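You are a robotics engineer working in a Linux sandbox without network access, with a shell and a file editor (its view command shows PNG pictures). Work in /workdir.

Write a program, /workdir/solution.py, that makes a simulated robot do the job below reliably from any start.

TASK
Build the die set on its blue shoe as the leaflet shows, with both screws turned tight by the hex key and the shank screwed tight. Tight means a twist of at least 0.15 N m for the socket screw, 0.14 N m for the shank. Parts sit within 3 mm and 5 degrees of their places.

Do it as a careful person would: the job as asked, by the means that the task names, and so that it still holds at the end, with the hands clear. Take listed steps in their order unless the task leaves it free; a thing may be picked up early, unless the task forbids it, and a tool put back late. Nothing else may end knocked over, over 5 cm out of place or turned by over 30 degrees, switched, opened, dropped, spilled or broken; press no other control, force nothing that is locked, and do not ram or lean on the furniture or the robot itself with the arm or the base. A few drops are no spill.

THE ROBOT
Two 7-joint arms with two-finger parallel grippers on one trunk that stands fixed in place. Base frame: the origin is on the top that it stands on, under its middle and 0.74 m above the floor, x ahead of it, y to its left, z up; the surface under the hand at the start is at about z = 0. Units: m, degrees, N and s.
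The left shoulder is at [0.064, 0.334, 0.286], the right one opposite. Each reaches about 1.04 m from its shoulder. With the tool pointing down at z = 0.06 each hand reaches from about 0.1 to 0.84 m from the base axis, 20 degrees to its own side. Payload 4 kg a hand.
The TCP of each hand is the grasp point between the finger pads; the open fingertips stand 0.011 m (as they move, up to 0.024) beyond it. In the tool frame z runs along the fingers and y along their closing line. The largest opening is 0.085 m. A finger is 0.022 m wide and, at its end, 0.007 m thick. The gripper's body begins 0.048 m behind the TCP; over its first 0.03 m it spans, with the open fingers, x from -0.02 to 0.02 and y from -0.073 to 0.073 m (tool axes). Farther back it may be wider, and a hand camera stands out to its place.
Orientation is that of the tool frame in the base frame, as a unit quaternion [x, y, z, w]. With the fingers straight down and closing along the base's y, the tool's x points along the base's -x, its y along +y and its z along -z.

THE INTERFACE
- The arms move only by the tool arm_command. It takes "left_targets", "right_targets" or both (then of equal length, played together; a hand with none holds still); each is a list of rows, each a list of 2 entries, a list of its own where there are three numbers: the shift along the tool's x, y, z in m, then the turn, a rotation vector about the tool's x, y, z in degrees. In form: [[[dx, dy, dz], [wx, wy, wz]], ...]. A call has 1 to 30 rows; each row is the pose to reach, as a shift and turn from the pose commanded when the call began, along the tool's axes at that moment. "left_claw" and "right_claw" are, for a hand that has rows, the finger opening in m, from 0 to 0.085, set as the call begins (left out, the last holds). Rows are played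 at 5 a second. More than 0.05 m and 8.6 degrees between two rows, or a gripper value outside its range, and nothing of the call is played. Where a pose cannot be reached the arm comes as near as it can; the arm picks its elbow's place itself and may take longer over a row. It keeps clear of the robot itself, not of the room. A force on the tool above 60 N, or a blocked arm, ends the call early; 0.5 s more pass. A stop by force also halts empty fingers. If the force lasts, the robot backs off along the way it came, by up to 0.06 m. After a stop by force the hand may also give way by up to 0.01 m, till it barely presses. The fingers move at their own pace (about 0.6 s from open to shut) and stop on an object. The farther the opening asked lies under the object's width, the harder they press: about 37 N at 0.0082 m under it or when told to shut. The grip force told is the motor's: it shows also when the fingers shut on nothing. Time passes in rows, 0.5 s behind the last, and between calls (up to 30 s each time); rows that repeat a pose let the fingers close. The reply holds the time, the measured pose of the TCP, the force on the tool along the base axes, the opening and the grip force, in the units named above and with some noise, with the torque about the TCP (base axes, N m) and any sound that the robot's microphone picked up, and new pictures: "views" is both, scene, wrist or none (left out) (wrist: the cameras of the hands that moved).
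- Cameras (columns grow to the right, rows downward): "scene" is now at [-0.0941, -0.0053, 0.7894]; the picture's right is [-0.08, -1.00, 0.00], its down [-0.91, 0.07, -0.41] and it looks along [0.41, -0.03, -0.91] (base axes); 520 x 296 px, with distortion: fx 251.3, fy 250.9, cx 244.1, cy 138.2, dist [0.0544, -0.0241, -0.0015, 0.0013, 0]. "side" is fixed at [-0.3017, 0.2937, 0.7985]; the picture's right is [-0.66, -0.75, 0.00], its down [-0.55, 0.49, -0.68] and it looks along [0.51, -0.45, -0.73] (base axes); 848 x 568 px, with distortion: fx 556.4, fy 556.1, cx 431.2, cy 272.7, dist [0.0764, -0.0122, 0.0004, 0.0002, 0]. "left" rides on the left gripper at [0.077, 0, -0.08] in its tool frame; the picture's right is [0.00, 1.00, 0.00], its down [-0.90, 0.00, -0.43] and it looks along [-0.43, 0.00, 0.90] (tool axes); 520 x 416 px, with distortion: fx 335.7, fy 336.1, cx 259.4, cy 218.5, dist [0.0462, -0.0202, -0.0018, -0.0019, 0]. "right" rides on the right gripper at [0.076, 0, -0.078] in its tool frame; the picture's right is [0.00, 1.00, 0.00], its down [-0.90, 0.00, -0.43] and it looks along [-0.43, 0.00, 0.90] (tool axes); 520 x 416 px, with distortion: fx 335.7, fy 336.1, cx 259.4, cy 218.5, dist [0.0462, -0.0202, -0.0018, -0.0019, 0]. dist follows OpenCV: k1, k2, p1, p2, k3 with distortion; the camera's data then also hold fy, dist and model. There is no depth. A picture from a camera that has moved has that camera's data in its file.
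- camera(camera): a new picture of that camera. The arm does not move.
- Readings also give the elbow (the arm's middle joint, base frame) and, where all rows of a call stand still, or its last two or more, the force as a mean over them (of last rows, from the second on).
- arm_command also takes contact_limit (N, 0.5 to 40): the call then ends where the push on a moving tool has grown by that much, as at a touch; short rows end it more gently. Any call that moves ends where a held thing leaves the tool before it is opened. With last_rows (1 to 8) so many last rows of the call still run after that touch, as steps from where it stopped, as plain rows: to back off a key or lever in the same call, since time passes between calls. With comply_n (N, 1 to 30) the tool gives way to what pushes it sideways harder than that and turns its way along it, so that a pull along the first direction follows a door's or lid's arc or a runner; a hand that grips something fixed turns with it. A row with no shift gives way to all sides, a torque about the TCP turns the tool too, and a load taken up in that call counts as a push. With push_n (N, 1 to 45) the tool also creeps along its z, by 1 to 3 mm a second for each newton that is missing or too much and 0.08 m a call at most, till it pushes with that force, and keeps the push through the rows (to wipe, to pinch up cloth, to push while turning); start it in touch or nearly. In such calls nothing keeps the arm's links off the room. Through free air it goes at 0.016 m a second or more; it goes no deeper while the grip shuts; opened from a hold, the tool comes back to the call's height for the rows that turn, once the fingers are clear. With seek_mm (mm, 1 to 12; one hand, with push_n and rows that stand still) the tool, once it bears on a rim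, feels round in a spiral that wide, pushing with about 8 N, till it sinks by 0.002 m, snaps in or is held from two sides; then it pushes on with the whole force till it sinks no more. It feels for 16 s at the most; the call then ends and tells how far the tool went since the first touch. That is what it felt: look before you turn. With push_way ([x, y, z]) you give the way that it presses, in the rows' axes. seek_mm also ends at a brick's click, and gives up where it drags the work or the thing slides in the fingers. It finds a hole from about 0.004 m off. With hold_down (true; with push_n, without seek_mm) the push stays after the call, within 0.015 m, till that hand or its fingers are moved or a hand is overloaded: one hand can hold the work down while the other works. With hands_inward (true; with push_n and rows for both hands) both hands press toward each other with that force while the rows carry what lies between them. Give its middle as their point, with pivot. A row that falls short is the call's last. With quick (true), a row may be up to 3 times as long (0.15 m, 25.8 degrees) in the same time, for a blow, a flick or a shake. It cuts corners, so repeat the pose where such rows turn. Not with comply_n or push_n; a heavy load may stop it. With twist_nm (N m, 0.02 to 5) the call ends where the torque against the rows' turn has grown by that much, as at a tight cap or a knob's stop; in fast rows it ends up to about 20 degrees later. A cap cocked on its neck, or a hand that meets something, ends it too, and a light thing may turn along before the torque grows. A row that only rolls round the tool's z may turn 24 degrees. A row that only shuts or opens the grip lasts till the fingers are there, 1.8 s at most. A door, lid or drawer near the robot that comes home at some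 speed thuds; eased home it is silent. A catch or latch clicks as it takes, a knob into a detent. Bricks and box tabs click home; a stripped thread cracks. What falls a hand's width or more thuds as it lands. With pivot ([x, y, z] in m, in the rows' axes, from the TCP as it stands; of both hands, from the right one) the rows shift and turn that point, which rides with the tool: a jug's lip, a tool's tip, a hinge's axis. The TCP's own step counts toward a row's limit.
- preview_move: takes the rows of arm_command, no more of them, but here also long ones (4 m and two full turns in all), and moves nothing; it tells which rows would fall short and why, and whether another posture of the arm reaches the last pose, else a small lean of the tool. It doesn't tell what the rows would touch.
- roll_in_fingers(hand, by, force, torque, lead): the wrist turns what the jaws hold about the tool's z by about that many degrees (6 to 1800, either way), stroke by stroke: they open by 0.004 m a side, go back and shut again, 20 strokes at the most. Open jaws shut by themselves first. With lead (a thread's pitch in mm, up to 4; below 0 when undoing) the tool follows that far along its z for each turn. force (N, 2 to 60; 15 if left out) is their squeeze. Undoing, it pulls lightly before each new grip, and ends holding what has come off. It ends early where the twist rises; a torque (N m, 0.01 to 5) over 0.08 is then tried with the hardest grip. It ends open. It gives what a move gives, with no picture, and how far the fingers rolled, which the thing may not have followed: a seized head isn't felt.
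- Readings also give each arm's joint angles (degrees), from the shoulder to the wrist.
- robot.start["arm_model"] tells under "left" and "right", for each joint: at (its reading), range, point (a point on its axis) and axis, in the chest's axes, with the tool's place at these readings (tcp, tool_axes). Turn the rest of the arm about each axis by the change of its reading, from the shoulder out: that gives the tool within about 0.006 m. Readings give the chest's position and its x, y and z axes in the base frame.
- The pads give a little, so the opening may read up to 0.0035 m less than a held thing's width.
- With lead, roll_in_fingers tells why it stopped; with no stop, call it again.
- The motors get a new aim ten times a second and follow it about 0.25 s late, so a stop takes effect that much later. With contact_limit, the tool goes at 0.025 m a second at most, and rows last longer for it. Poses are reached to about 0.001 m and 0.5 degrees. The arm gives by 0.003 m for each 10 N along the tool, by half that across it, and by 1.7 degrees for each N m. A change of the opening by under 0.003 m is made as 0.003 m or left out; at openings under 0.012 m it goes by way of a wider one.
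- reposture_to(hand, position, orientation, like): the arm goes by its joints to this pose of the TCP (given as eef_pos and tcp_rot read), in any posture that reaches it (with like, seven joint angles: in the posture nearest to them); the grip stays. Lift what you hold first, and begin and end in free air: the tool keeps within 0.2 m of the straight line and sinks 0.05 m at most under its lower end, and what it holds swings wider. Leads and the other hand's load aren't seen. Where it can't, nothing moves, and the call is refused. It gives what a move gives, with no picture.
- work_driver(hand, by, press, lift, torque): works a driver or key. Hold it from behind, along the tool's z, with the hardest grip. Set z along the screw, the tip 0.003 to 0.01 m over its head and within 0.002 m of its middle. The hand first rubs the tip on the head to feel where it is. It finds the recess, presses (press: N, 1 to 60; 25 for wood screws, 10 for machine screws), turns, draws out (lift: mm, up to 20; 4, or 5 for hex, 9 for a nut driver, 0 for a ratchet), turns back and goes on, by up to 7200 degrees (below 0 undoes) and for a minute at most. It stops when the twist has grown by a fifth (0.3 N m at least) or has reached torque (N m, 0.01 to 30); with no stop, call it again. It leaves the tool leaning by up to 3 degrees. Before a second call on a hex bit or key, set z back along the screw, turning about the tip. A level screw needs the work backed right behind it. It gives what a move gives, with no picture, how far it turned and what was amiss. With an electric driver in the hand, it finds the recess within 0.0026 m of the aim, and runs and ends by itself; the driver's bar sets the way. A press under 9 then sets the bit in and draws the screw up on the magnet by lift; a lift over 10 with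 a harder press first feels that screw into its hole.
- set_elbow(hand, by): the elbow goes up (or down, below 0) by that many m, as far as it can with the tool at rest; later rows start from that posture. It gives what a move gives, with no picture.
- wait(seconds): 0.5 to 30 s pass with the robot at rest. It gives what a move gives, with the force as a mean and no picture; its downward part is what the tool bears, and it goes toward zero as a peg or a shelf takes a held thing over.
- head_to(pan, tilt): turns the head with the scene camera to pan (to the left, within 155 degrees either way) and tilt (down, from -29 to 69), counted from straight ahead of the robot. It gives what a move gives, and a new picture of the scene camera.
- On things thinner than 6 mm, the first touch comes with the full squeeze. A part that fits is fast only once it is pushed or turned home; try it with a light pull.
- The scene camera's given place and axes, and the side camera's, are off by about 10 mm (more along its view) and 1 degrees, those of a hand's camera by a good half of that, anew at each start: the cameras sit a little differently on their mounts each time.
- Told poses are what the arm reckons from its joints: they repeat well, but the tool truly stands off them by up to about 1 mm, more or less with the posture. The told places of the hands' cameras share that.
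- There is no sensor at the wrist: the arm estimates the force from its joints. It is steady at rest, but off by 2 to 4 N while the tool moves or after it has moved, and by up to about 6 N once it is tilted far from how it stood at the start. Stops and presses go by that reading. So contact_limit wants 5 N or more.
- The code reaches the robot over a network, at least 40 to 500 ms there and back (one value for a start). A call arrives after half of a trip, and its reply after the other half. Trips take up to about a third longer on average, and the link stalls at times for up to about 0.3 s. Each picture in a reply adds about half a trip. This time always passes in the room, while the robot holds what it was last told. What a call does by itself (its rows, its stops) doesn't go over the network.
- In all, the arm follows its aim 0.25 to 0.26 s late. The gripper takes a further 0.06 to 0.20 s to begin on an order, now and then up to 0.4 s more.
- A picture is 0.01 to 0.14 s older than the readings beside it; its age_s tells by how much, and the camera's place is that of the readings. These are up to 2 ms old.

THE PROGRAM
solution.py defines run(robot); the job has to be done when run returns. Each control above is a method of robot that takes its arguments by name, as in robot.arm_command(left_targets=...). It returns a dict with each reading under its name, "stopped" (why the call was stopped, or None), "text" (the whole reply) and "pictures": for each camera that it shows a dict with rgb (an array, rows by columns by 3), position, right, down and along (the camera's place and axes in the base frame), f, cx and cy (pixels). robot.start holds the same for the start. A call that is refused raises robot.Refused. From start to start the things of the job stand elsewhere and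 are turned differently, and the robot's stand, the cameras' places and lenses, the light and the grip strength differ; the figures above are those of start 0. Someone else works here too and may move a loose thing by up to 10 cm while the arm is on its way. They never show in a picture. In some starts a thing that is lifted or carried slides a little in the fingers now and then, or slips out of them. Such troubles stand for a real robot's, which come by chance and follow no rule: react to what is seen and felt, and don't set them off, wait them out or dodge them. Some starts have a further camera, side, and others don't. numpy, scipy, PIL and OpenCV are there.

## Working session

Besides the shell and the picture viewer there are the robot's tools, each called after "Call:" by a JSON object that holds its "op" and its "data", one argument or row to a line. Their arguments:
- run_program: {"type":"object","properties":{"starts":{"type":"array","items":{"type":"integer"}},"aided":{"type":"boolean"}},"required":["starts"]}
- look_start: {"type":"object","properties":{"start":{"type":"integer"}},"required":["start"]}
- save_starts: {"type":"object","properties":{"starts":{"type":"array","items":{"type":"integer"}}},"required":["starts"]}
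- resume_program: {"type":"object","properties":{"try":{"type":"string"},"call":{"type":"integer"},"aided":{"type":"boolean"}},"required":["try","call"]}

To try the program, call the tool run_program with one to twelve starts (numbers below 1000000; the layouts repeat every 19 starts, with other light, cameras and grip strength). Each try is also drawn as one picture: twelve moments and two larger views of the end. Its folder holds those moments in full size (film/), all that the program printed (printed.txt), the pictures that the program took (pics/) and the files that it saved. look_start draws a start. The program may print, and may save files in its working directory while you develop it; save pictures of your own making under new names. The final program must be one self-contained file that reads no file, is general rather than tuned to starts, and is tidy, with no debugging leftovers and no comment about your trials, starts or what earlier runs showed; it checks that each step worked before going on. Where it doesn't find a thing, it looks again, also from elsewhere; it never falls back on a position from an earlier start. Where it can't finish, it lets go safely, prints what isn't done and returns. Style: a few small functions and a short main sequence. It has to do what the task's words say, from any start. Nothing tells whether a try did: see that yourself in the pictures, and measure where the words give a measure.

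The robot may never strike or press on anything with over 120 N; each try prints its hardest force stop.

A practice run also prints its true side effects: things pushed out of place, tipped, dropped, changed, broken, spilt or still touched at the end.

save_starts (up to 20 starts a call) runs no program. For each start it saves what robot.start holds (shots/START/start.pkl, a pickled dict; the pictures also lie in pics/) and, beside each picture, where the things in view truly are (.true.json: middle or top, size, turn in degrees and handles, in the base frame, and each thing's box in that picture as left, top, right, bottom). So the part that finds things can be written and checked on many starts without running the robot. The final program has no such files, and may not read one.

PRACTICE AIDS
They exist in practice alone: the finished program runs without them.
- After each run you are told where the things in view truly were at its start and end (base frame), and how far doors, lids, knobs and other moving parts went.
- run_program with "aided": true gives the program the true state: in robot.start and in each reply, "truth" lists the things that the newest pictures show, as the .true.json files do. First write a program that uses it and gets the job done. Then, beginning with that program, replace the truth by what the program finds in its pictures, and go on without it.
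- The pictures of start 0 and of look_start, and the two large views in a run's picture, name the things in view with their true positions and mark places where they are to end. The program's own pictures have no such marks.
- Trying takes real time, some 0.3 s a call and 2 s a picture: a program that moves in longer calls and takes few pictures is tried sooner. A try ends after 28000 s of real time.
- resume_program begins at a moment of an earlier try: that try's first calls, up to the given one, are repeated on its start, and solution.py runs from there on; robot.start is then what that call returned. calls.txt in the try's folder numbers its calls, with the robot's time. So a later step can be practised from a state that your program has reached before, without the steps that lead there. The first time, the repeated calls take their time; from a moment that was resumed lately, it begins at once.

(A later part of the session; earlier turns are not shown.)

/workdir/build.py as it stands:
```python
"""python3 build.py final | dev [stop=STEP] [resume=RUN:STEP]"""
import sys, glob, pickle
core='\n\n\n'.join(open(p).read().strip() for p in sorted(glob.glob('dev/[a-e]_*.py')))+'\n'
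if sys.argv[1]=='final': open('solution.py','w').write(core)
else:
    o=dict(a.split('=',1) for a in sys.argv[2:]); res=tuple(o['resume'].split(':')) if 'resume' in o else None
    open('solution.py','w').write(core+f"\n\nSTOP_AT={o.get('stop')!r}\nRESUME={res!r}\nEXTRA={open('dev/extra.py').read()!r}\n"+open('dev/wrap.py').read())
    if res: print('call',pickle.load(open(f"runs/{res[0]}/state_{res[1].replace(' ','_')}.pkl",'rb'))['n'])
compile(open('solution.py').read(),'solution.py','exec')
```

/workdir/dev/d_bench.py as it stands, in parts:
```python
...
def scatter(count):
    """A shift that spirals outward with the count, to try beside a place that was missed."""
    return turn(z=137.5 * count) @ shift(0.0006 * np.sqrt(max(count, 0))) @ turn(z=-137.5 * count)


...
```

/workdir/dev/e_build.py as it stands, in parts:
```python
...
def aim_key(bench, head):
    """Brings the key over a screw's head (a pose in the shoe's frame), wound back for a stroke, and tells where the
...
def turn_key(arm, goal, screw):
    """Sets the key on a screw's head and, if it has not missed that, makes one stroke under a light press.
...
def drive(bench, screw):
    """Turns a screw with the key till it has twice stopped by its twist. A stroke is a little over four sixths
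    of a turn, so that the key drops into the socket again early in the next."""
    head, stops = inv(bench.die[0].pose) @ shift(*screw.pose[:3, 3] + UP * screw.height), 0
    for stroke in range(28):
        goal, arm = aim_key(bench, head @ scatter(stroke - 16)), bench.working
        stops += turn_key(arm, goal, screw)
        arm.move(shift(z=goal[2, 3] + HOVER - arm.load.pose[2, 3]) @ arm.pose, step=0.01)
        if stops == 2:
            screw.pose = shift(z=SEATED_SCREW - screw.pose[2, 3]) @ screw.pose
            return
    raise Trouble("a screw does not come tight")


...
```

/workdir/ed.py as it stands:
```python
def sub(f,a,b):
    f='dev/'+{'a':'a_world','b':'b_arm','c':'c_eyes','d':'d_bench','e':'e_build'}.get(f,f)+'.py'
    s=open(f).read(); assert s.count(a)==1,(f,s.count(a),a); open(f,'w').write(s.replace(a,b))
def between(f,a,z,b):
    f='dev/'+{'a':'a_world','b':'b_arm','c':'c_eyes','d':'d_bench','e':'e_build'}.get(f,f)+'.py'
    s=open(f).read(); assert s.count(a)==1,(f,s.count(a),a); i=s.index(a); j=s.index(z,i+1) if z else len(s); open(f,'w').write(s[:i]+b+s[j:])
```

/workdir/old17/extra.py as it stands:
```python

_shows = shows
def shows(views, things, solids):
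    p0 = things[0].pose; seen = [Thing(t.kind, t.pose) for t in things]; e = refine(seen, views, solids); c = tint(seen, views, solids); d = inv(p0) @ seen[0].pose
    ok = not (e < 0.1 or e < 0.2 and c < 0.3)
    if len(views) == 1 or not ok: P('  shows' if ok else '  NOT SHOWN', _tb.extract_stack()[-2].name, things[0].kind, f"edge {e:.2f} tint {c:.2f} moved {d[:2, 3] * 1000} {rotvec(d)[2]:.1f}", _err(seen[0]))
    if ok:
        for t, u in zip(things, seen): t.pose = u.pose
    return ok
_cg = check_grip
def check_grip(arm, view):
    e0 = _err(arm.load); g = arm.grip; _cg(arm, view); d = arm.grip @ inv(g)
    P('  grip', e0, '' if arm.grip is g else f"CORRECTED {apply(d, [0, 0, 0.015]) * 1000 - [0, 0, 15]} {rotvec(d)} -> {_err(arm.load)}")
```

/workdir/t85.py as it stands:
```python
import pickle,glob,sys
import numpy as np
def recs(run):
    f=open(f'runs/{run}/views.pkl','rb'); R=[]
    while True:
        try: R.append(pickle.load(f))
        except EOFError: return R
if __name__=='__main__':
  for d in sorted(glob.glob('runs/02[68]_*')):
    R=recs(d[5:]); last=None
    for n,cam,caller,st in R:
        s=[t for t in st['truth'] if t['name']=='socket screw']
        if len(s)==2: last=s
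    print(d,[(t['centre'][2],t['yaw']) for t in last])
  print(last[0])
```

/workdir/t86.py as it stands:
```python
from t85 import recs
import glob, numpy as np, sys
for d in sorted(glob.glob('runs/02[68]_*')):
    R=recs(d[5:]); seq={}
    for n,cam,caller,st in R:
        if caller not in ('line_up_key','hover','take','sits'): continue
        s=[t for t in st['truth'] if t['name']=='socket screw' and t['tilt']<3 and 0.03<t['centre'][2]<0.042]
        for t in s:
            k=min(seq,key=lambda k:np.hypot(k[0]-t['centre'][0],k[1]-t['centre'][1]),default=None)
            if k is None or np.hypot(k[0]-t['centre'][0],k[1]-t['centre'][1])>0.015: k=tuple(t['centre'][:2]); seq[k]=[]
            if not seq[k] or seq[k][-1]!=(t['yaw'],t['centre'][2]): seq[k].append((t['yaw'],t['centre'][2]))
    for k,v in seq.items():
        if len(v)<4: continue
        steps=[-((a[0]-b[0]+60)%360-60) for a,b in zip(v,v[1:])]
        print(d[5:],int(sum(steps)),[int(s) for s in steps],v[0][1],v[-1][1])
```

```bash
cd /workdir; mkdir -p old28; cp dev/[a-e]_*.py old28/; python3 - <<'E'
from ed import *
sub('e','''    """Turns a screw with the key till it has twice stopped by its twist. A stroke is a little over four sixths
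    of a turn, so that the key drops into the socket again early in the next."""''','''    """Turns a screw with the key till three strokes in a row stop by its twist, as a key that binds may stop one.
    A stroke is a little over four sixths of a turn, so that the key drops into the socket again early in the next."""''')
sub('e','''    for stroke in range(28):
        goal, arm = aim_key(bench, head @ scatter(stroke - 16)), bench.working
        stops += turn_key(arm, goal, screw)''','''    for stroke in range(32):
        goal, arm = aim_key(bench, head @ scatter(stroke - 20)), bench.working
        stops = stops + 1 if turn_key(arm, goal, screw) else 0''')
sub('e','if stops == 2:','if stops == 3:')
import pickle,shutil,os
from t85 import recs
st=[s for n,c,k,s in recs('028_start78') if n==570][0]
for k,p in st['die']: print(k,p[:3,3])
os.makedirs('runs/x78',exist_ok=True); shutil.copy('runs/028_start78/start.pkl','runs/x78/')
k,p=st['die'][-1]; p[2,3]=0.017
pickle.dump(st,open('runs/x78/state_tightening_the_screws.pkl','wb'))
E
python3 build.py dev "resume=x78:tightening the screws" "stop=thin pillar"; sed -n 560,575p runs/028_start78/calls.txt
```

```text
shoe [0.32444545 0.00041567 0.        ]
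die block [0.32444545 0.00041567 0.02      ]
bush [0.32444545 0.00041567 0.02      ]
stripper plate [0.32444545 0.00041567 0.036     ]
screw [ 0.33851717 -0.02053634  0.01      ]
screw [0.31037372 0.02136767 0.01      ]
call 570
560 962.0 s preview_move
561 965.6 s arm_command
562 965.7 s camera
563 966.9 s camera
564 969.6 s arm_command
565 972.9 s arm_command
566 975.7 s arm_command
567 977.1 s arm_command
568 977.3 s preview_move
569 981.5 s arm_command
570 981.5 s camera
571 981.7 s preview_move
572 985.3 s arm_command
573 985.4 s camera
574 986.6 s camera
575 987.9 s preview_move
```

Call:
{"op": "resume_program", "data": {
  "try": "028_start78",
  "call": 570,
  "aided": true
}}

```text
start 78: the program ran to its end; ended at 1097 s after 62 calls; force stops 0; side effects: none; picture: runs/029_start78/film.png
truly, at the start (base frame, m): thin pillar middle [0.295, -0.159, 0.056], turned -90.0 degrees; thick pillar middle [0.295, -0.199, 0.056], turned -90.0 degrees; die block middle [0.453, 0.023, 0.008], turned -36.0 degrees; die bush middle [0.2, -0.097, 0.008], turned 77.0 degrees; stripper plate middle [0.121, -0.027, 0.006], turned -52.0 degrees; die spring middle [0.289, 0.14, 0.025], turned -159.0 degrees; die spring middle [0.45, 0.113, 0.025], turned 84.0 degrees; top plate middle [0.24, 0.284, 0.01], turned -83.0 degrees; punch middle [0.212, -0.054, 0.028], turned 124.0 degrees; socket screw middle [0.195, -0.228, 0.005], turned 174.0 degrees; socket screw middle [0.222, -0.174, 0.005], turned -8.0 degrees; shank middle [0.443, -0.092, 0.016], turned -24.0 degrees; hex key middle [0.41, -0.271, 0.063], turned -90.0 degrees; leaflet middle [0.654, -0.024, 0.133], turned -92.0 degrees; carton middle [0.691, -0.365, 0.025], turned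 -89.0 degrees; die shoe middle [0.325, 0.0, 0.021], turned -90.0 degrees
truly, at the end (base frame, m): thin pillar middle [0.295, -0.159, 0.056], turned -90.0 degrees; thick pillar middle [0.295, -0.199, 0.056], turned -90.0 degrees; die block middle [0.324, 0.0, 0.028], turned -95.0 degrees; die bush middle [0.324, -0.001, 0.028], turned 70.0 degrees; stripper plate middle [0.324, 0.0, 0.042], turned 85.0 degrees; die spring middle [0.289, 0.14, 0.025], turned -159.0 degrees; die spring middle [0.45, 0.113, 0.025], turned 84.0 degrees; top plate middle [0.24, 0.284, 0.01], turned -83.0 degrees; punch middle [0.212, -0.054, 0.028], turned 124.0 degrees; socket screw middle [0.312, 0.022, 0.033], turned -57.0 degrees; socket screw middle [0.336, -0.022, 0.033], turned 3.0 degrees; shank middle [0.443, -0.092, 0.016], turned -24.0 degrees; hex key middle [0.41, -0.271, 0.063], turned -90.0 degrees; die shoe middle [0.324, 0.0, 0.021], turned -95.0 degrees; carton middle [0.691, -0.365, 0.025], turned -89.0 degrees; leaflet middle [0.654, -0.024, 0.133], turned -92.0 degrees
```

```bash
cd /workdir; cut -c1-230 runs/029_start78/log.txt; python3 t86.py | tail -1
```

```text
[570 0s] == tightening the screws
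[576 989s]   shows line_up shoe edge [31.9 31.9] moved [-0.  -0.6] -0.0 err [-1.1  0.4 -0. ] tilt 0 yaw 0.2
[577 989s]   grip err [-1.   0.9  0.5] tilt 0 yaw -0.3 fits [31.7 32.1] CORRECTED foot [ 0.6 -1.1 -0.4] [ 0.6  0.2 -0. ] -> err [-1.3  0.4  0.9] tilt 0 yaw -0.3 tip [  2.8  -0.8 111.5] lean 0.8
[579 996s]   arm_comm r push_n=7 z=169.6 F=[-1.   0.5  6.4] w=16.3 load [-21.1 -13.1  58. ] tilt 0.3 
[580 1004s]   arm_comm r push_n=7 twist_n=0.33 z=164.3 F=[-0.1 -0.6  6.9] T=0.06 w=16.3 load [-21.1 -12.2  52.7] tilt 0.3 
[588 1016s]   shows line_up shoe edge [32.5 32.4] moved [0.  0.6] -0.1 err [-0.5  0.4 -0. ] tilt 0 yaw 0.1
[589 1016s]   grip err [-1.1 -0.2  0.5] tilt 0 yaw -0.1 fits [32.  32.8] CORRECTED foot [0.4 0.4 0.3] [-0.2  0.3  0. ] -> err [-1.3 -0.   0.3] tilt 0 yaw -0.1 tip [  3.2  -0.4 111.8] lean 1.0
[591 1022s]   arm_comm r push_n=7 z=164.3 F=[-1.1 -0.3  6. ] w=16.3 load [-20.6 -14.4  52.5] tilt 0.2 
[592 1030s]   arm_comm r push_n=7 twist_n=0.33 z=163.5 F=[-0.7  0.3  1.6] T=-0.17 w=16.8 load [-21.  -13.1  51.7] tilt 0.3 stopped in row 29 (right hand): the torque grew by the amount asked; the commanded pose is now the measured
[599 1041s]   shows line_up shoe edge [32.7 32.4] moved [-0.2 -0.2] -0.0 err [-0.7  0.6 -0. ] tilt 0 yaw 0.1
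[600 1041s]   grip err [-1.3  0.7  0.1] tilt 0 yaw -0.1 fits [32.5 32.6] CORRECTED foot [ 0.   0.  -0.1] [0.  0.1 0. ] -> err [-1.3  0.7  0.2] tilt 0 yaw -0.1 tip [  3.3  -0.4 111.6] lean 1.0
[602 1048s]   arm_comm r push_n=7 z=167.0 F=[-1.3  0.4  7.6] w=16.3 load [-20.3 -14.3  55.3] tilt 0.2 
[603 1050s]   arm_comm r push_n=7 twist_n=0.33 z=163.4 F=[-0.6  0.9  0.7] T=0.10 w=16.8 load [-21.1 -13.6  51.7] tilt 0.4 stopped in row 8 (right hand): the torque grew by the amount asked; the commanded pose is now the measured o
[610 1058s]   shows line_up shoe edge [32.7 32.5] moved [-0.2 -0.5] -1.3 err [-1.2  0.9 -0. ] tilt 0 yaw -0.2
[611 1058s]   grip err [-1.2  0.9  0.4] tilt 0 yaw -0.0 fits [32.7 32.1] CORRECTED foot [ 1.  -1.1 -0.2] [ 0.6  0.4 -0. ] -> err [-1.7  0.4  0.6] tilt 0 yaw -0.0 tip [  4.2  -1.5 111.4] lean 1.6
[613 1065s]   arm_comm r push_n=7 z=167.0 F=[-0.5 -0.2  7.1] w=16.3 load [-20.7 -14.2  55.5] tilt 0.1 
[614 1067s]   arm_comm r push_n=7 twist_n=0.33 z=163.6 F=[-0.5  1.1  0.3] T=-0.16 w=16.8 load [-21.6 -13.4  52.1] tilt 0.2 stopped in row 9 (right hand): the torque grew by the amount asked; the commanded pose is now the measured 
[621 1077s]   shows line_up shoe edge [34.2 33.8] moved [ 0.8 -0.2] -3.6 err [-0.5  0.1 -0. ] tilt 0 yaw 0.2
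[622 1077s]   grip err [-0.1  1.   0.4] tilt 1 yaw -0.4 fits [33.6 33.5] CORRECTED foot [-0.5 -0.3  0. ] [ 0.1  0.1 -0. ] -> err [-0.1  0.5  0.4] tilt 1 yaw -0.4 tip [  3.7  -1.8 111.4] lean 1.7
[627 1086s]   arm_comm r contact=8 z=128.6 F=[-0.4 -0.5  0.5] w=16.3 load [261.5 109.2  17.1] tilt 0.3 
[628 1088s]   arm_comm r contact=7 z=117.2 F=[-1.   1.4  2.4] w=16.3 load [262.7 109.3   5.7] tilt 0.3 stopped in row 5 (right hand): the force on the tool changed by as much as was asked; the commanded pose now lies on the row's 
[632 1097s]   idle at left [ 69.9 379.7 318.8   0.1  -0.1   0.1] slack 12
[632 1097s] == thin pillar
[632 1097s] EXIT
028_start83 -2191 [-1, -178, -241, -241, -238, -234, -243, -240, -240, -241, -87, -7] 0.04 0.033
```

```bash
cd /workdir; sed -n '/== screwing the shank/,$p' runs/028_start134/log.txt | cut -c1-330 | head -50
```

```text
[673 1234s] == screwing the shank tight
[677 1236s]   shows reach_over shoe edge [24.6 24.4] moved [0.2 0.2] 0.0 err [-0.4 -1.2 -0. ] tilt 0 yaw -0.4
[679 1241s]   arm_comm l contact=9 z=140.8 F=[ 0.9  2.  -1.1] w=28.8  
[680 1242s]   arm_comm l left_cl=0.0 z=140.9 F=[ 0.6  2.3 -0.8] w=20.0  
[681 1244s]   arm_comm l push_n=4 z=140.9 F=[0.1 2.9 2.1] w=20.0  
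[682 1307s]   roll_in_ l by=1440 force=20 torque=0.3 lead=2 z=139.4 F=[1.4 0.6 0.2] w=30.8  fingers rolled: 538.0 | strokes: 9
[683 1369s]   roll_in_ l by=1440 force=20 torque=0.3 lead=2 z=138.6 F=[0.  1.3 0.1] w=30.0  fingers rolled: 316.0 | strokes: 9
[684 1452s]   roll_in_ l by=1440 force=20 torque=0.3 lead=2 z=138.2 F=[ 0.9  1.3 -0.4] w=30.8  fingers rolled: 222.0 | strokes: 11 | stopped: the twist at the wrist rose to the torque asked for
[686 1454s]   shows sits shank edge [26.8 26.1] moved [0.1 0.5] 0.0 err [-0.2 -0.6  0. ] tilt 0
[689 1456s] preview: left hand would fall short: row 19, 20, 21 (row 19: joint 5, 7 at its end (1 is at the shoulder); short by 0.036 m and 1.0 degrees; another posture of the arm reaches the last pose)
[690 1456s] preview: left hand would fall short: row 21, 22, 23, 24, 25 (row 21: joint 5, 7 at its end (1 is at the shoulder); short by 0.022 m and 1.0 degrees; another posture of the arm reaches the last pose)
[691 1456s] preview: left hand would fall short: row 7, 8, 9, 10, 11, 12, 13, 14, 15, 16, 17, 18 (row 7: joint 5, 7 at its end (1 is at the shoulder); short by 0.052 m and 3.0 degrees; another posture of the arm reaches t
[692 1456s] preview: left hand would fall short: row 26, 27, 28 (row 26: joint 5, 7 at its end (1 is at the shoulder); short by 0.013 m and 1.0 degrees; another posture of the arm reaches the last pose)
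[693 1456s] preview: left hand would fall short: row 24, 25, 26, 27 (row 24: joint 5, 7 at its end (1 is at the shoulder); short by 0.023 m and 0.0 degrees; another posture of the arm reaches the last pose)
[694 1456s] preview: left hand would fall short: row 19, 20, 21, 22, 23, 24, 25, 26, 27 (row 19: joint 5, 7 at its end (1 is at the shoulder); short by 0.043 m and 4.0 degrees; another posture of the arm reaches the last 
[695 1456s] preview: left hand would fall short: row 6, 7, 8, 9, 10, 11, 12, 13, 14, 15, 16, 17 (row 6: joint 5, 7 at its end (1 is at the shoulder); short by 0.018 m and 8.0 degrees; another posture of the arm reaches th
[696 1456s] preview: left hand would fall short: row 29, 30 (row 29: joint 5, 7 at its end (1 is at the shoulder); short by 0.043 m and 7.0 degrees; another posture of the arm reaches the last pose)
[697 1456s] preview: left hand would fall short: row 18, 19, 20, 21, 22, 23, 24, 25 (row 18: joint 5, 7 at its end (1 is at the shoulder); short by 0.013 m and 1.0 degrees; another posture of the arm reaches the last pose
[698 1456s] preview: left hand would fall short: row 6, 7, 8, 9, 10, 11, 12, 13, 14, 15, 16, 17 (row 6: joint 5, 7 at its end (1 is at the shoulder); short by 0.015 m and 5.0 degrees; another posture of the arm reaches th
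[698 1456s] TROUBLE the left arm has no clear way
[701 1459s] preview: left hand would fall short: row 19, 20, 21 (row 19: joint 5, 7 at its end (1 is at the shoulder); short by 0.04 m and 1.0 degrees; another posture of the arm reaches the last pose)
[702 1459s] preview: left hand would fall short: row 26, 27, 28, 29 (row 26: joint 5, 7 at its end (1 is at the shoulder); short by 0.013 m and 0.0 degrees; another posture of the arm reaches the last pose)
[703 1459s] preview: left hand would fall short: row 14, 15, 16, 17, 18, 19, 20, 21, 22, 23, 24, 25, 26, 27, 28 (row 14: joint 5, 7 at its end (1 is at the shoulder); short by 0.032 m and 3.0 degrees; another posture of t
[704 1459s] preview: left hand would fall short: row 11, 12, 13, 14, 15, 16, 17, 18, 19, 20, 21 (row 11: joint 5, 7 at its end (1 is at the shoulder); short by 0.043 m and 2.0 degrees; another posture of the arm reaches t
[705 1459s] preview: left hand would fall short: row 22, 23 (row 22: joint 5, 7 at its end (1 is at the shoulder); short by 0.037 m and 5.0 degrees; another posture of the arm reaches the last pose)
[706 1459s] preview: left hand would fall short: row 22, 23, 24 (row 22: joint 5, 7 at its end (1 is at the shoulder); short by 0.028 m and 0.0 degrees; another posture of the arm reaches the last pose)
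[707 1459s] preview: left hand would fall short: row 13, 14, 15, 16 (row 13: joint 5, 7 at its end (1 is at the shoulder); short by 0.083 m and 1.0 degrees; another posture of the arm reaches the last pose)
[708 1459s] preview: left hand would fall short: row 21, 22, 23, 24, 25, 26, 27 (row 21: joint 5, 7 at its end (1 is at the shoulder); short by 0.032 m and 0.0 degrees; another posture of the arm reaches the last pose)
[709 1459s] preview: left hand would fall short: row 17, 18, 19, 20, 21, 22, 23, 24 (row 17: joint 5, 7 at its end (1 is at the shoulder); short by 0.012 m and 1.0 degrees; another posture of the arm reaches the last pose
[710 1459s] preview: left hand would fall short: row 13, 14, 15, 16, 17, 18, 19, 20, 21 (row 13: joint 5, 7 at its end (1 is at the shoulder); short by 0.013 m and 1.0 degrees; another posture of the arm reaches the last 
[710 1459s] TROUBLE the left arm has no clear way
[713 1462s] preview: left hand would fall short: row 19, 20, 21 (row 19: joint 5, 7 at its end (1 is at the shoulder); short by 0.039 m and 1.0 degrees; another posture of the arm reaches the last pose)
[714 1462s] preview: left hand would fall short: row 7, 8, 9, 10, 11, 12, 13, 14, 15, 16 (row 7: joint 5, 7 at its end (1 is at the shoulder); short by 0.046 m and 4.0 degrees; another posture of the arm reaches the last 
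[715 1462s] preview: left hand would fall short: row 19, 20, 21, 22, 23, 24, 25, 26, 27, 28 (row 19: joint 5, 7 at its end (1 is at the shoulder); short by 0.021 m and 1.0 degrees; another posture of the arm reaches the l
[716 1462s] preview: left hand would fall short: row 19, 20, 21 (row 19: joint 5, 7 at its end (1 is at the shoulder); short by 0.018 m and 1.0 degrees; another posture of the arm reaches the last pose)
[717 1462s] preview: left hand would fall short: row 26, 27, 28, 29 (row 26: joint 5, 7 at its end (1 is at the shoulder); short by 0.038 m and 1.0 degrees; another posture of the arm reaches the last pose)
[718 1462s] preview: left hand would fall short: row 24, 25, 26, 27, 28 (row 24: joint 5, 7 at its end (1 is at the shoulder); short by 0.044 m and 4.0 degrees; another posture of the arm reaches the last pose)
[719 1462s] preview: left hand would fall short: row 11, 12, 13, 14, 15, 16, 17, 18, 19, 20, 21, 22 (row 11: joint 5, 7 at its end (1 is at the shoulder); short by 0.041 m and 4.0 degrees; another posture of the arm reach
[720 1462s] preview: left hand would fall short: row 23, 24, 25, 26, 27 (row 23: joint 5, 7 at its end (1 is at the shoulder); short by 0.045 m and 4.0 degrees; another posture of the arm reaches the last pose)
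[721 1462s] preview: left hand would fall short: row 6, 7, 8, 9, 10, 11, 12, 13, 14, 15, 16 (row 6: joint 5, 7 at its end (1 is at the shoulder); short by 0.011 m and 5.0 degrees; another posture of the arm reaches the la
[722 1462s] preview: left hand would fall short: row 27, 28, 29, 30 (row 27: joint 5, 7 at its end (1 is at the shoulder); short by 0.014 m and 0.0 degrees; another posture of the arm reaches the last pose)
[722 1462s] TROUBLE the left arm has no clear way
[722 1462s] END
```

```bash
cd /workdir; cat dev/d_bench.py
```

```text
# ---------------------------------------------------------------- the bench

HEAD_POST = [rod(104, 0, 80), slab(180, 60, 78, 110, 8, at=(-20, 0)),
             link(np.array([0.03, 0, 0.1]), np.array([-0.09, 0, 0.8]), 0.028)]
# From the shoe as it stands at first: the wall, the shelf on it, and the tins and cartons under that.
BACK = [slab(3000, 100, 0, 2000, at=(0, 520)), slab(3000, 200, 725, 1000, at=(0, 380)),
        slab(3000, 150, 0, 210, at=(0, 395))]
ANYTHING = slab(1100, 560, 0, 125, at=(0, -50))
RACKS = {"thin pillar": [slab(150, 36, 0, 23, at=(56, 0)), slab(196, 24, 0, 8, at=(56, 0))],
         "hex key": [slab(130, 36, 0, 34, at=(-36, 0)), slab(176, 24, 0, 8, at=(-36, 0))]}
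STOCK = ["hex key", "spring", "spring", "stripper plate", "top plate", "die block", "thick pillar", "thin pillar",
         "shank", "screw", "screw", "punch", "bush"]


class Bench:
    """What is known of the things on the bench, and the two arms that work at it."""

    def __init__(self, robot):
        self.robot, self.arms = robot, [Arm(robot, "left"), Arm(robot, "right")]
        self.fixed, self.racks = list(HEAD_POST), {}
        self.loose, self.die, self.glimpses = [], [], []
        self.frame = self.leaflet = self.stand = self.handled = None
        self.working = self.arms[0]

    @property
    def idle(self):
        return self.arms[self.working is self.arms[0]]

    def solids(self, *but):
        things = [thing for thing in self.loose + self.die if thing not in but]
        return self.fixed + sum(self.racks.values(), []) + [solid for thing in things for solid in thing.solids]

    def obstacles(self, arm, *but):
        """What is in an arm's way once it is the working one."""
        other, pose = (self.idle, self.idle.pose) if arm is self.working else (self.working, self.working.home)
        return self.solids(*but) + other.solids(pose, other.posture(pose)[1])

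    def view(self, camera, picture=None):
        picture = picture or self.robot.camera(camera=camera)["pictures"][camera]
        blockers = [solid for arm in self.arms for solid in arm.solids(arm.pose, arm.elbow)]
        for arm in self.arms:
            if arm.name == camera:
                return View(picture, blockers, arm.pose @ arm.camera, arm.mount)
        return View(picture, blockers, camera_pose(picture))

    def try_to_go(self, arm, goal):
        self.use(arm)
        return arm.is_at(goal, 0.001) or arm.travel(goal, self.obstacles(arm))

    def go(self, arm, goal):
        if not self.try_to_go(arm, goal):
            raise Trouble(f"the {arm.name} arm has no clear way")

    def use(self, arm):
        """Sends the other arm home."""
        if self.working is not arm:
            self.go(self.working, self.working.home)
            self.working = arm

    def send_idle(self, goals):
        """Brings the idle arm to the first of the goals that it can reach, clear of the working hand as that turns."""
        arm = self.working
        solids = self.solids() + arm.solids(arm.pose, arm.elbow) + placed(arm.pose, [rod(280, -170, 0)])
        if not any(room(self.idle, goal, 0, OPEN, solids) > 0.003 and self.idle.travel(goal, solids) for goal in goals):
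            raise Trouble(f"the {self.idle.name} arm has no clear way")

    def dismiss_idle(self):
        if not self.idle.is_at(self.idle.home, 0.01):
            self.send_idle([self.idle.home])


def find_bearings(bench):
    """Finds the shoe with the head camera: the bench is laid out square to it."""
    area, view = Area(shift(0.05, -0.5), (300, 500)), bench.view("scene", bench.robot.start["pictures"]["scene"])
    for pan in (0, 25, -25, None):
        shoe = find("shoe", [view], [], area)
        if shoe:
            bench.frame = shoe.pose @ turn(z=0 if shoe.pose[0, 1] > 0 else 180)
            bench.fixed += placed(bench.frame, BACK)
            return
        if pan is not None:
            view = bench.view("scene", bench.robot.head_to(pan=pan, tilt=60)["pictures"]["scene"])
    raise Trouble("the shoe was not found")


def spread_arms(bench):
    """Gives each arm a home out to its side, as far as the wall allows, and sends it there. An arm near the wall
    is not to wind its wrist far, for it would then swing its elbow out."""
    solids = bench.fixed + placed(bench.frame, [ANYTHING, slab(1100, 200, 0, 265, at=(0, 385))])
    for arm in sorted(bench.arms, key=lambda arm: -abs(arm.pose[1, 3])):
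        if distance(arm.shoulder, placed(bench.frame, BACK[:1])) < 0.5:
            arm.winding = 130
        bearing, *_, spin = arm.polar(arm.pose @ turn(z=0.6 * arm.wound))
        arm.move(arm.unpolar(bearing, 0.38, 0.32, spin=spin), OPEN)
        arm.raise_elbow()
        arm.face_front()
        if not any(arm.travel(arm.unpolar(bearing * arm.side, 0.38, 0.32), solids)
                   for bearing in (70, 45, 20, 0, -10, -20, -30)):
            raise Trouble(f"the {arm.name} arm has no room")
        arm.home = arm.pose


def find_leaflet(bench):
    bench.leaflet = Thing("leaflet", bench.frame @ shift(y=0.29))
    reply = bench.robot.head_to(pan=heading(bench.leaflet.middle), tilt=55)
    fit_leaflet(bench.leaflet, [bench.view("scene", reply["pictures"]["scene"])], 0.14, 12)


def sweep(bench, arm, offset):
    """Pictures from above of all that lies on an arm's side of the bench."""
    poses, rings = [], [(0.36, 0.26, 0, -20), (0.32, 0.27)]
    for bearing in (40, 5, -30, -60, -85):
        poses += [arm.unpolar((bearing + offset) * arm.side, *ring) for ring in rings]
        rings.reverse()
    if arm.mount is None:
        place = (*bench.frame[:2, 3], 0.17)
        poses += [downward(place, heading(place - arm.shoulder) + spin * arm.side, pitch)
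                  for spin, pitch in ((95, -12), (0, 0), (-95, 0))]
    bench.use(arm)
    arm.fingers(OPEN)
    views = [bench.view(arm.name) for pose in poses if bench.try_to_go(arm, pose)]
    if arm.mount is None:
        arm.mount = calibrate(views)
    return views


def look_again(bench, flat, views):
    """Looks closely round the place where a thing was last handled, for it may have fallen on others there.
    Tells that thing or the one found flat on the bench, whichever the views show more plainly."""
    place = bench.handled.middle * [1, 1, 0] + UP * 0.04
    posts = [(arm, downward(place, heading(place - arm.shoulder) + spin, -15) @ shift(z=-0.16))
             for arm in (bench.working, bench.idle) for spin in (100, 0, -100, 50, -50)]
    close = list(islice((bench.view(arm.name) for arm, pose in posts if bench.try_to_go(arm, pose)), 3))
    fixed = bench.solids(*bench.loose, *bench.die)
    fallen = len(close) > 1 and find_fallen(bench.handled.kind, close, bench.loose + bench.die, fixed, place)
    plain = [refine([thing], views + close, bench.solids(), 0.001, 1) if thing else 0 for thing in (flat, fallen)]
    return fallen if plain[1] > max(plain[0] - 0.02, 0.17) else flat


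def take_stock(bench, views):
    """Brings what is known of the things up to date with the views; tells the kinds that are missing."""
    area = Area(bench.frame @ shift(-0.58, -0.34), (580, 295))
    if not bench.die or not shows(views, bench.die, bench.solids(*bench.die)):
        shoe = find("shoe", views, bench.fixed, area)
        if not shoe:
            return ["shoe"]
        step = shoe.pose @ inv(bench.die[0].pose) if bench.die else None
        bench.die = [shoe] + [Thing(thing.kind, step @ thing.pose) for thing in bench.die[1:]]
    bench.loose = [thing for thing in bench.loose if shows(views, [thing], bench.solids(thing))]
    missing = []
    for kind, count in Counter(STOCK).items():
        for _ in range(count - sum(thing.kind == kind for thing in bench.loose + bench.die)):
            thing = find(kind, views, bench.solids(), area)
            if bench.handled and bench.handled.kind == kind:
                thing = look_again(bench, thing, views)
            if not thing:
                missing.append(kind)
                continue
            bench.loose.append(thing)
            if kind in RACKS and kind not in bench.racks and thing.upright:
                bench.racks[kind] = placed(shift(*thing.pose[:2, 3]) @ turn(*rotvec(bench.frame)), RACKS[kind])
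    return missing


def survey(bench):
    """Looks the bench over, and again from elsewhere while something is missing."""
    views, bench.glimpses, fixed = bench.glimpses, [], bench.fixed
    for offset in (0, -15):
        if not bench.die:
            unsure = placed(bench.leaflet.pose @ shift(0, -0.02, 0.01), bench.leaflet.shape.solids)
            bench.fixed = fixed + unsure + placed(bench.frame, [ANYTHING])
        for arm in sorted(bench.arms, key=lambda arm: arm is not bench.working):
            views += sweep(bench, arm, offset)
        if not bench.die:
            fit_leaflet(bench.leaflet, views, 0.04, 4)
            fixed = fixed + [solid._replace(half=solid.half + [0.01, 0.002, 0]) for solid in bench.leaflet.solids]
        bench.fixed = fixed
        if not take_stock(bench, views):
            return


# ---------------------------------------------------------------- taking and setting down

# Where a thing is held: how far up its axis, how wide it is there, and how far the fingers reach below that (mm).
HOLDS = {"die block": (8, 48, 6), "bush": (12, 20, 4.5), "stripper plate": (6, 48, 4.5), "screw": (42, 13, 5.5),
         "thin pillar": (85, 16, 10), "thick pillar": (85, 20, 10), "spring": (38, 30, 10), "top plate": (6, 40, 4.5),
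         "punch": (51, 16, 8), "shank": (43, 20, 14), "hex key": (108, 16, 20)}
ON_SHAFT, LEANING = (64, 6.3), (-20, -30, -40, 40, 50, 60)
PLAY, LIFT, HOVER, STAND_DEPTH = 0.009, 0.045, 0.012, 0.029
Grasp = namedtuple("Grasp", "pick grip hold width bother")
Plan = namedtuple("Plan", "arm grasp opening goal")


def closings(thing, anyhow):
    """How the fingers can close on a thing: the height on its axis and the width there (mm), and the tool's yaw."""
    height, width = ON_SHAFT if thing.kind == "hex key" and thing.lying else HOLDS[thing.kind][:2]
    if not thing.lying and not thing.shape.symmetry:
        return [(height, width, yaw) for yaw in range(0, 360, 15)]
    ways, length = [(height, width, 0)] + [(height, 60, 90)] * (width == 48), thing.height / MM
    if anyhow and thing.lying:
        ways += [(length / 2, length, 90)] * int(length < 70)
        for height in (0.55 * length, 0.2 * length):
            body = min(thing.shape.solids, key=lambda solid: distance(UP * height * MM, [solid]))
            ways.append((height, 2 * body.half[1] / MM, 0))
    along = heading(thing.pose[:, 2 if thing.lying else 0])
    return [(height, width, along + yaw + flip) for height, width, yaw in ways for flip in (0, 180)]


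def grasps(thing, pitches, anyhow):
    """Tool poses with the lowest corner of the pads just under a hold, or less far if the thing lies on others.
    A rod that is only to be got out of a tight place may also be taken askew, so that the closing fingers turn it,
    or with the hand leaning to one side."""
    twists = list(product((0, 20, -20), (0, 10, -10))) if anyhow and thing.lying else [(0, 0)]
    lean, depths = swing(UP, thing.pose[:3, 2] if thing.upright else UP), range(1 + thing.perched)
    for (height, width, yaw), pitch, (skew, roll), shallow in product(closings(thing, anyhow), pitches, twists, depths):
        point, corner = apply(thing.pose, UP * height * MM), [-0.011 * np.sign(pitch), 0, fingertip(width * MM)]
        under = min(HOLDS[thing.kind][2] * MM, point[2] - 0.0005 - 0.00025 * abs(roll))
        under = min(under / 2, 0.4 * width * MM) if shallow else under
        hand = (shift(*point) @ lean @ turn(z=yaw) @ shift(corner[0] * np.cos(np.radians(2 * pitch)), 0, -under)
                @ turn(x=180 + roll) @ turn(y=pitch) @ shift(*np.negative(corner)))
        pose = thing.pose if thing.pose[2, 2] > -0.9 else shift(*thing.pose[:3, 3]) @ turn(z=yaw + 90) @ turn(x=180)
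        unusual = width != HOLDS[thing.kind][1]
        bother = abs(skew) / 2 + abs(roll) * (4 if width < 12 else 1) + 5 * unusual + 15 * shallow
        if not (roll and width > 25):
            pick = shift(*point) @ turn(z=skew) @ shift(*-point) @ hand
            yield Grasp(pick, inv(hand) @ pose, height * MM, width * MM, bother)


def span(thing, grasp):
    """How wide the fingers have to be to come down round a thing."""
    points = np.concatenate([skin(solid, 0.004) for solid in thing.solids])
    own = apply(inv(grasp.pick), points - np.outer([0, 0.005, 0.01, 0.02], UP)[:, None])
    between = (abs(own[..., 0]) < 0.013) & (own[..., 2] < fingertip(grasp.width) + 0.002)
    return 2 * abs(own[..., 1][between]).max(initial=grasp.width / 2)


def awkwardness(arm, pose):
    """Leaning is awkward, most of all with the camera low; so are a wound wrist and a long or short reach.
    After a mishap chance has a say, so that another way is tried."""
    lean, (_, reach, *_, spin) = np.degrees(np.arcsin(pose[2, 0])), arm.polar(pose)
    return (lean ** 2 / (40 if lean > 0 else 20) + abs(spin) / 10 + 60 * abs(reach - 0.42) + 300 * max(reach - 0.6, 0)
            + 8 * max(arm.retries - 1, 0) * CHANCE.random())


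def room(arm, pose, rise, opening, solids):
    """How much room the hand has at a pose and straight above it; none if the arm cannot be there."""
    poses = line(shift(z=rise + 0.01) @ pose, pose, 0.015)
    if min(arm.slack(pose), arm.slack(poses[0])) < 2:
        return 0.0
    return arm.clearance(poses, outline(opening), solids)


def plans(bench, thing, goals, rise, pitches, anyhow=False):
    """The ways to take a thing and bring it, from rise above, down to one of the goals; the easiest first."""
    def cost(arm, grasp):
        lean = np.degrees(np.arcsin((goals[0] @ inv(grasp.grip))[2, 0]))
        return (awkwardness(arm, grasp.pick) + lean ** 2 / (40 if lean > 0 else 10) + grasp.bother
                + 10 * (arm is not bench.working))

    picks = [(arm, grasp) for grasp in grasps(thing, pitches, anyhow) for arm in bench.arms
             if (goals[0] @ inv(grasp.grip))[2, 2] < -0.2 and arm.slack(grasp.pick) > 2]
    picks.sort(key=lambda pick: cost(*pick))
    solids, measured = {arm: bench.obstacles(arm, thing) for arm in bench.arms}, {}
    for (least, most), (index, (arm, grasp)) in product([(0.006, 9), (0.002, 0.006), (-9, 0.002)], enumerate(picks)):
        if index not in measured:
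            opening = span(thing, grasp) + PLAY - 0.003 * anyhow
            measured[index] = opening, room(arm, grasp.pick, LIFT, opening, solids[arm])
        opening, free = measured[index]
        if free < 0.0005 or not least < free - grasp.bother / 5 * MM <= most:
            continue
        for goal in sorted(goals, key=lambda goal: awkwardness(arm, goal @ inv(grasp.grip))):
            place = goal @ inv(grasp.grip)
            if room(arm, place, rise, grasp.width + PLAY, solids[arm]) > 0.001:
                load = outline(grasp.width, placed(grasp.grip, thing.shape.solids))
                carry = arm.route(shift(z=LIFT) @ grasp.pick, shift(z=rise) @ place, load, solids[arm])
                if carry:
                    yield Plan(arm, grasp, opening, goal), carry + [place]
                    break


def choose(bench, *task):
    """The easiest plan that the robot can follow, or None."""
    for plan, carry in islice(plans(bench, *task), 25):
        arm, pick = plan.arm, plan.grasp.pick
        bench.use(arm)
        way = arm.route(arm.pose, shift(z=LIFT) @ pick, outline(plan.opening), bench.obstacles(arm))
        if way and arm.can_follow(way + [pick], carry):
            return plan
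    return None


def close_on(arm, pick, width, kind):
    """Comes down from over a thing and grips it; for a thin one the fingertips go right down to the bench."""
    opening = arm.opening
    arm.move(shift(z=LIFT * 0.8) @ pick)
    if arm.feel(shift(z=-0.0025 * (width < 0.012)) @ pick, 9) and arm.pose[2, 3] > pick[2, 3] + 0.0025:
        raise Trouble(f"the fingers met something on their way to the {kind}")
    arm.fingers(0)
    if not max(width - 0.004, 0.003) < arm.opening < opening - 0.004:
        raise Trouble(f"the fingers missed the {kind}")


def take(bench, thing, plan):
    arm, grasp, before = plan.arm, plan.grasp, thing.pose
    arm.fingers(plan.opening)
    bench.go(arm, shift(z=LIFT) @ grasp.pick)
    bench.loose.remove(thing)
    bench.handled, views = thing, [bench.view(arm.name)]
    shown, pick = shows(views, [thing], bench.solids()), thing.pose @ inv(before) @ grasp.pick
    if not shown or room(arm, pick, LIFT, plan.opening, bench.obstacles(arm)) < -0.003:
        bench.glimpses = views
        raise Trouble(f"the {thing.kind} is not where it was")
    if thing.kind == "hex key" and thing.upright:
        place = (thing.pose if bench.stand is None else bench.stand)[:3, 3]
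        bench.stand = shift(*place) @ turn(z=heading(thing.pose[:, 0]))
    close_on(arm, pick, grasp.width, thing.kind)
    miss = inv(arm.pose) @ pick
    arm.load, arm.hold = thing, grasp.hold
    arm.grip = shift(*miss[:3, 3] * [1, 0, 1]) @ turn(y=rotvec(miss)[1]) @ grasp.grip
    arm.move(shift(z=LIFT) @ arm.pose, step=0.015)


def let_go(arm, rise=LIFT):
    """Opens the fingers and lifts them; from under the key's handle they first draw back."""
    back = 0.04 * (arm.load is not None and arm.load.kind == "hex key" and not by_handle(arm))
    arm.load = None
    arm.fingers(arm.opening + PLAY)
    if back:
        arm.move(arm.pose @ shift(z=-back), step=0.02)
    arm.move(shift(z=rise) @ arm.pose, step=0.02)


def by_handle(arm):
    """Whether the hand holds the key by its handle, which hides the shaft from that hand's camera."""
    return arm.load.kind == "hex key" and arm.hold > 0.1


def check_grip(arm, views):
    """Corrects the grip if the views show that the load has slid or swung in the fingers."""
    pads = shift(*apply(arm.load.pose, UP * arm.hold)) @ turn(z=heading(arm.pose[:, 1]) - 90)
    held, slid = copies([arm.load] * 2)
    freedom, gain, least = ((1, 0, 1, 1, 1, 0), 0.02, 0.1) if by_handle(arm) else ((0, 0, 1, 0, 1, 0), 0.06, 0.18)
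    far, near = fit([slid], views, [], pads, freedom, 0.01, 12), fit([held], views, [], pads, freedom, 0.001, 1)
    if far > max(near + gain, least):
        arm.load.pose = slid.pose
    elif by_handle(arm):
        arm.load.pose = held.pose
    arm.grip = inv(arm.pose) @ arm.load.pose


def bring(bench, arm, goals, rise):
    """Brings the load to that height over the first of the goals that it can be put at; tells which."""
    for goal in goals:
        pose = goal @ inv(arm.grip)
        if (room(arm, pose, rise, arm.opening + PLAY, bench.obstacles(arm)) > 0
                and bench.try_to_go(arm, shift(z=rise) @ pose)):
            return goal
    raise Trouble(f"the {arm.load.kind} cannot be brought to its place")


def easiest(arm, goals):
    return sorted(goals, key=lambda goal: awkwardness(arm, goal @ inv(arm.grip)))


def hover(bench, arm, goal, height):
    """Brings the load to that height over a goal, and tells the view from there. That shows how the load sits in
    the fingers, but for a screw or the key, which it sees end on or hidden."""
    bench.go(arm, shift(z=height) @ goal @ inv(arm.grip))
    view = bench.view(arm.name)
    if arm.load.kind not in ("screw", "hex key"):
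        check_grip(arm, [view])
    return view


def line_up(bench, arm, seat, height):
    """Brings the load over a seat (a pose in the shoe's frame) and tells where that truly is, by a look at the shoe
    from there or, if the load hides it, from beside."""
    for aside in (0, 0.06, -0.06):
        goal = shift(*arm.pose[:3, 1] * aside) @ bench.die[0].pose @ seat
        view = hover(bench, arm, goal, height + HOVER)
        if shows([view], bench.die, bench.solids(*bench.die) + arm.load.solids):
            goal = bench.die[0].pose @ seat
            if aside:
                bench.go(arm, shift(z=height + HOVER) @ goal @ inv(arm.grip))
            return goal
    raise Trouble("the shoe is not where it was")


def post_idle_arm(bench):
    """Brings the idle arm from its home to where its camera sees the die from the side."""
    idle, middle = bench.idle, apply(bench.die[0].pose, UP * 0.1)
    if idle.is_at(idle.home, 0.01):
        posts = [downward(middle, yaw, pitch) @ shift(z=-back)
                 for yaw, pitch, back in product(range(0, 360, 15), (65, -35), (0.2, 0.25, 0.3))]
        bench.send_idle(sorted(posts, key=lambda post: 300 * norm(post[:3, 3] - middle) - idle.slack(post)))


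def line_up_key(bench, arm, seat):
    """Lines the key up with a seat on the die. On the way the idle arm looks at it from the side, before and after
    a quarter turn, to measure how it sits in the fingers; and so again as long as it is found to have slid."""
    for _ in range(6):
        bench.go(arm, shift(z=HOVER) @ bench.die[0].pose @ seat @ turn(z=-90) @ inv(arm.grip))
        post_idle_arm(bench)
        first, turned, tip = bench.view(bench.idle.name), arm.pose, arm.grip[:3, 3]
        goal = line_up(bench, arm, seat, 0)
        second, die = bench.view(bench.idle.name), copies(bench.die)
        refine(die, [second], bench.solids(*bench.die) + arm.load.solids)
        agree = bench.die[0].pose @ inv(die[0].pose)
        first.carry(arm.pose @ inv(turned) @ agree)
        second.carry(agree)
        check_grip(arm, [first, second])
        if norm(arm.grip[:3, 3] - tip) < 0.0017:
            break
    return goal


def sink(arm, goal, depth, free, firm=False, seek=False):
    """Lowers the load into a guide of that depth till it is free above the goal; backs out if it does not get there."""
    def left():
        return arm.load.pose[2, 3] - goal[2, 3]

    def tool(height):
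        return shift(z=height) @ goal @ inv(arm.grip)

    arm.move(tool(depth + 0.005), step=0.005)
    arm.feel(tool(free or -0.003), 8, 0.004)
    if seek and left() > depth - 0.0015:
        arm.push(12, seek_mm=3)
    if free + 0.0015 < left() < depth - 0.0015:
        arm.feel(shift(z=free - left() - 0.003) @ arm.pose, 30 if firm else 12, 0.003)
    if left() < free + 0.003:
        return True
    arm.move(shift(z=depth + HOVER - left()) @ arm.pose, step=0.01)
    return False


def scatter(count):
    """A shift that spirals outward with the count, to try beside a place that was missed."""
    return turn(z=137.5 * count) @ shift(0.0006 * np.sqrt(max(count, 0))) @ turn(z=-137.5 * count)


def lower(bench, arm, goal):
    """Lowers the load from just over a goal till it bears, and lets go."""
    thing = arm.load
    arm.feel(shift(z=-0.002) @ goal @ inv(arm.grip), 7, 0.003)
    thing.pose = shift(*thing.pose[:2, 3], goal[2, 3]) @ turn(*rotvec(goal))
    bench.loose.append(thing)
    let_go(arm)


def stow_key(bench, arm):
    for attempt in range(6):
        stand, rise = bench.stand @ scatter(2 * attempt - 1), STAND_DEPTH + HOVER
        if by_handle(arm):
            over = shift(*apply(bench.die[0].pose, UP * 0.065))
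            line_up_key(bench, arm, inv(bench.die[0].pose) @ over @ turn(z=45 - arm.polar(over @ inv(arm.grip))[5]))
            if not bench.try_to_go(arm, shift(z=rise) @ stand @ inv(arm.grip)):
                bench.dismiss_idle()
        goal = bring(bench, arm, [stand @ turn(z=yaw) for yaw in (0, 20, -20, 180, 160, -160)], rise)
        hover(bench, arm, goal, rise)
        if sink(arm, goal, STAND_DEPTH, 0.012):
            return lower(bench, arm, goal)
    raise Trouble("the hex key does not go into its stand")


def set_down(bench, arm, goal):
    hover(bench, arm, goal, LIFT)
    lower(bench, arm, goal)


def open_places(bench, thing, tilt):
    """Poses for a thing with that tilt at a few open places on the bench, the roomiest and nearest first."""
    grid = apply(bench.frame, list(product(np.arange(-0.36, 0.37, 0.02), np.arange(-0.18, 0.15, 0.02), [0.01])))
    free = np.minimum(distance(grid, bench.solids(thing) + [arm.base for arm in bench.arms]), 0.11)
    reach = np.min([norm((grid - arm.shoulder)[:, :2], axis=1) for arm in bench.arms], axis=0)
    worth = np.where((free > 0.05) & (reach > 0.28), free - 0.08 * norm(grid - thing.middle, axis=1), -1)
    spots = [thing.middle]
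    for index in np.argsort(-worth):
        if worth[index] > -1 and len(spots) < 7 and norm(grid[index] - spots, axis=1).min() > 0.06:
            spots.append(grid[index])
    return [[resting(thing.kind, spot, yaw, tilt).pose for yaw in range(0, 360, 30)] for spot in spots[1:]]


def take_for(bench, thing, goals, rise, pitches):
    """Takes a thing so that it can be brought down to one of the goals, if need be by way of an open place."""
    plan, start = choose(bench, thing, goals, rise, pitches), thing.pose
    for poses in [] if plan or thing.kind == "hex key" and thing.upright else open_places(bench, thing, thing.rest):
        stops = []
        for thing.pose in poses:
            stops += [thing.pose for _ in islice(plans(bench, thing, goals, rise, pitches), 2, 3)]
        thing.pose = start
        detour = stops and choose(bench, thing, stops, LIFT, range(-40, 61, 10), True)
        if detour:
            take(bench, thing, detour)
            set_down(bench, detour.arm, detour.goal)
            plan = choose(bench, thing, goals, rise, pitches)
            break
    if not plan:
        raise Trouble(f"the {thing.kind} cannot be reached")
    take(bench, thing, plan)
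    return plan


def pick_out(bench, kind):
    """A loose thing of that kind: one that has fallen on others, or else the one with the most room round it."""
    things = [thing for thing in bench.loose if thing.kind == kind]
    if not things:
        raise Trouble(f"the {kind} was not found")
    return max(things, key=lambda thing: thing.perched + distance(thing.middle, bench.solids(thing)))


def pick_up_key(bench):
    """Puts the key back in its stand if it lies on the bench."""
    key = pick_out(bench, "hex key")
    if key.lying:
        plan = take_for(bench, key, [bench.stand, bench.stand @ turn(z=180)], LIFT, LEANING)
        bench.stand = plan.goal
        stow_key(bench, plan.arm)


def fetch(bench, kind, goals, rise):
    """Takes a thing of that kind for one of the goals, and tells the plan. What stands on its head is laid down first.
    Of what lies on its side, thin pins go in from a leaning hand; the rest is stood up first."""
    thing = pick_out(bench, kind)
    if not thing.upright and not thing.lying:
        plan = take_for(bench, thing, sum(open_places(bench, thing, 86), []), LIFT, LEANING)
        set_down(bench, plan.arm, plan.goal)
    if thing.lying and kind in ("screw", "punch"):
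        return take_for(bench, thing, goals, rise, LEANING)
    if thing.lying:
        plan = take_for(bench, thing, sum(open_places(bench, thing, 0), []), LIFT, LEANING)
        set_down(bench, plan.arm, plan.goal)
    return take_for(bench, thing, goals, rise, (0,) if kind in ("hex key", "shank") else (0, 15, -15, 30, -30, 40))
```

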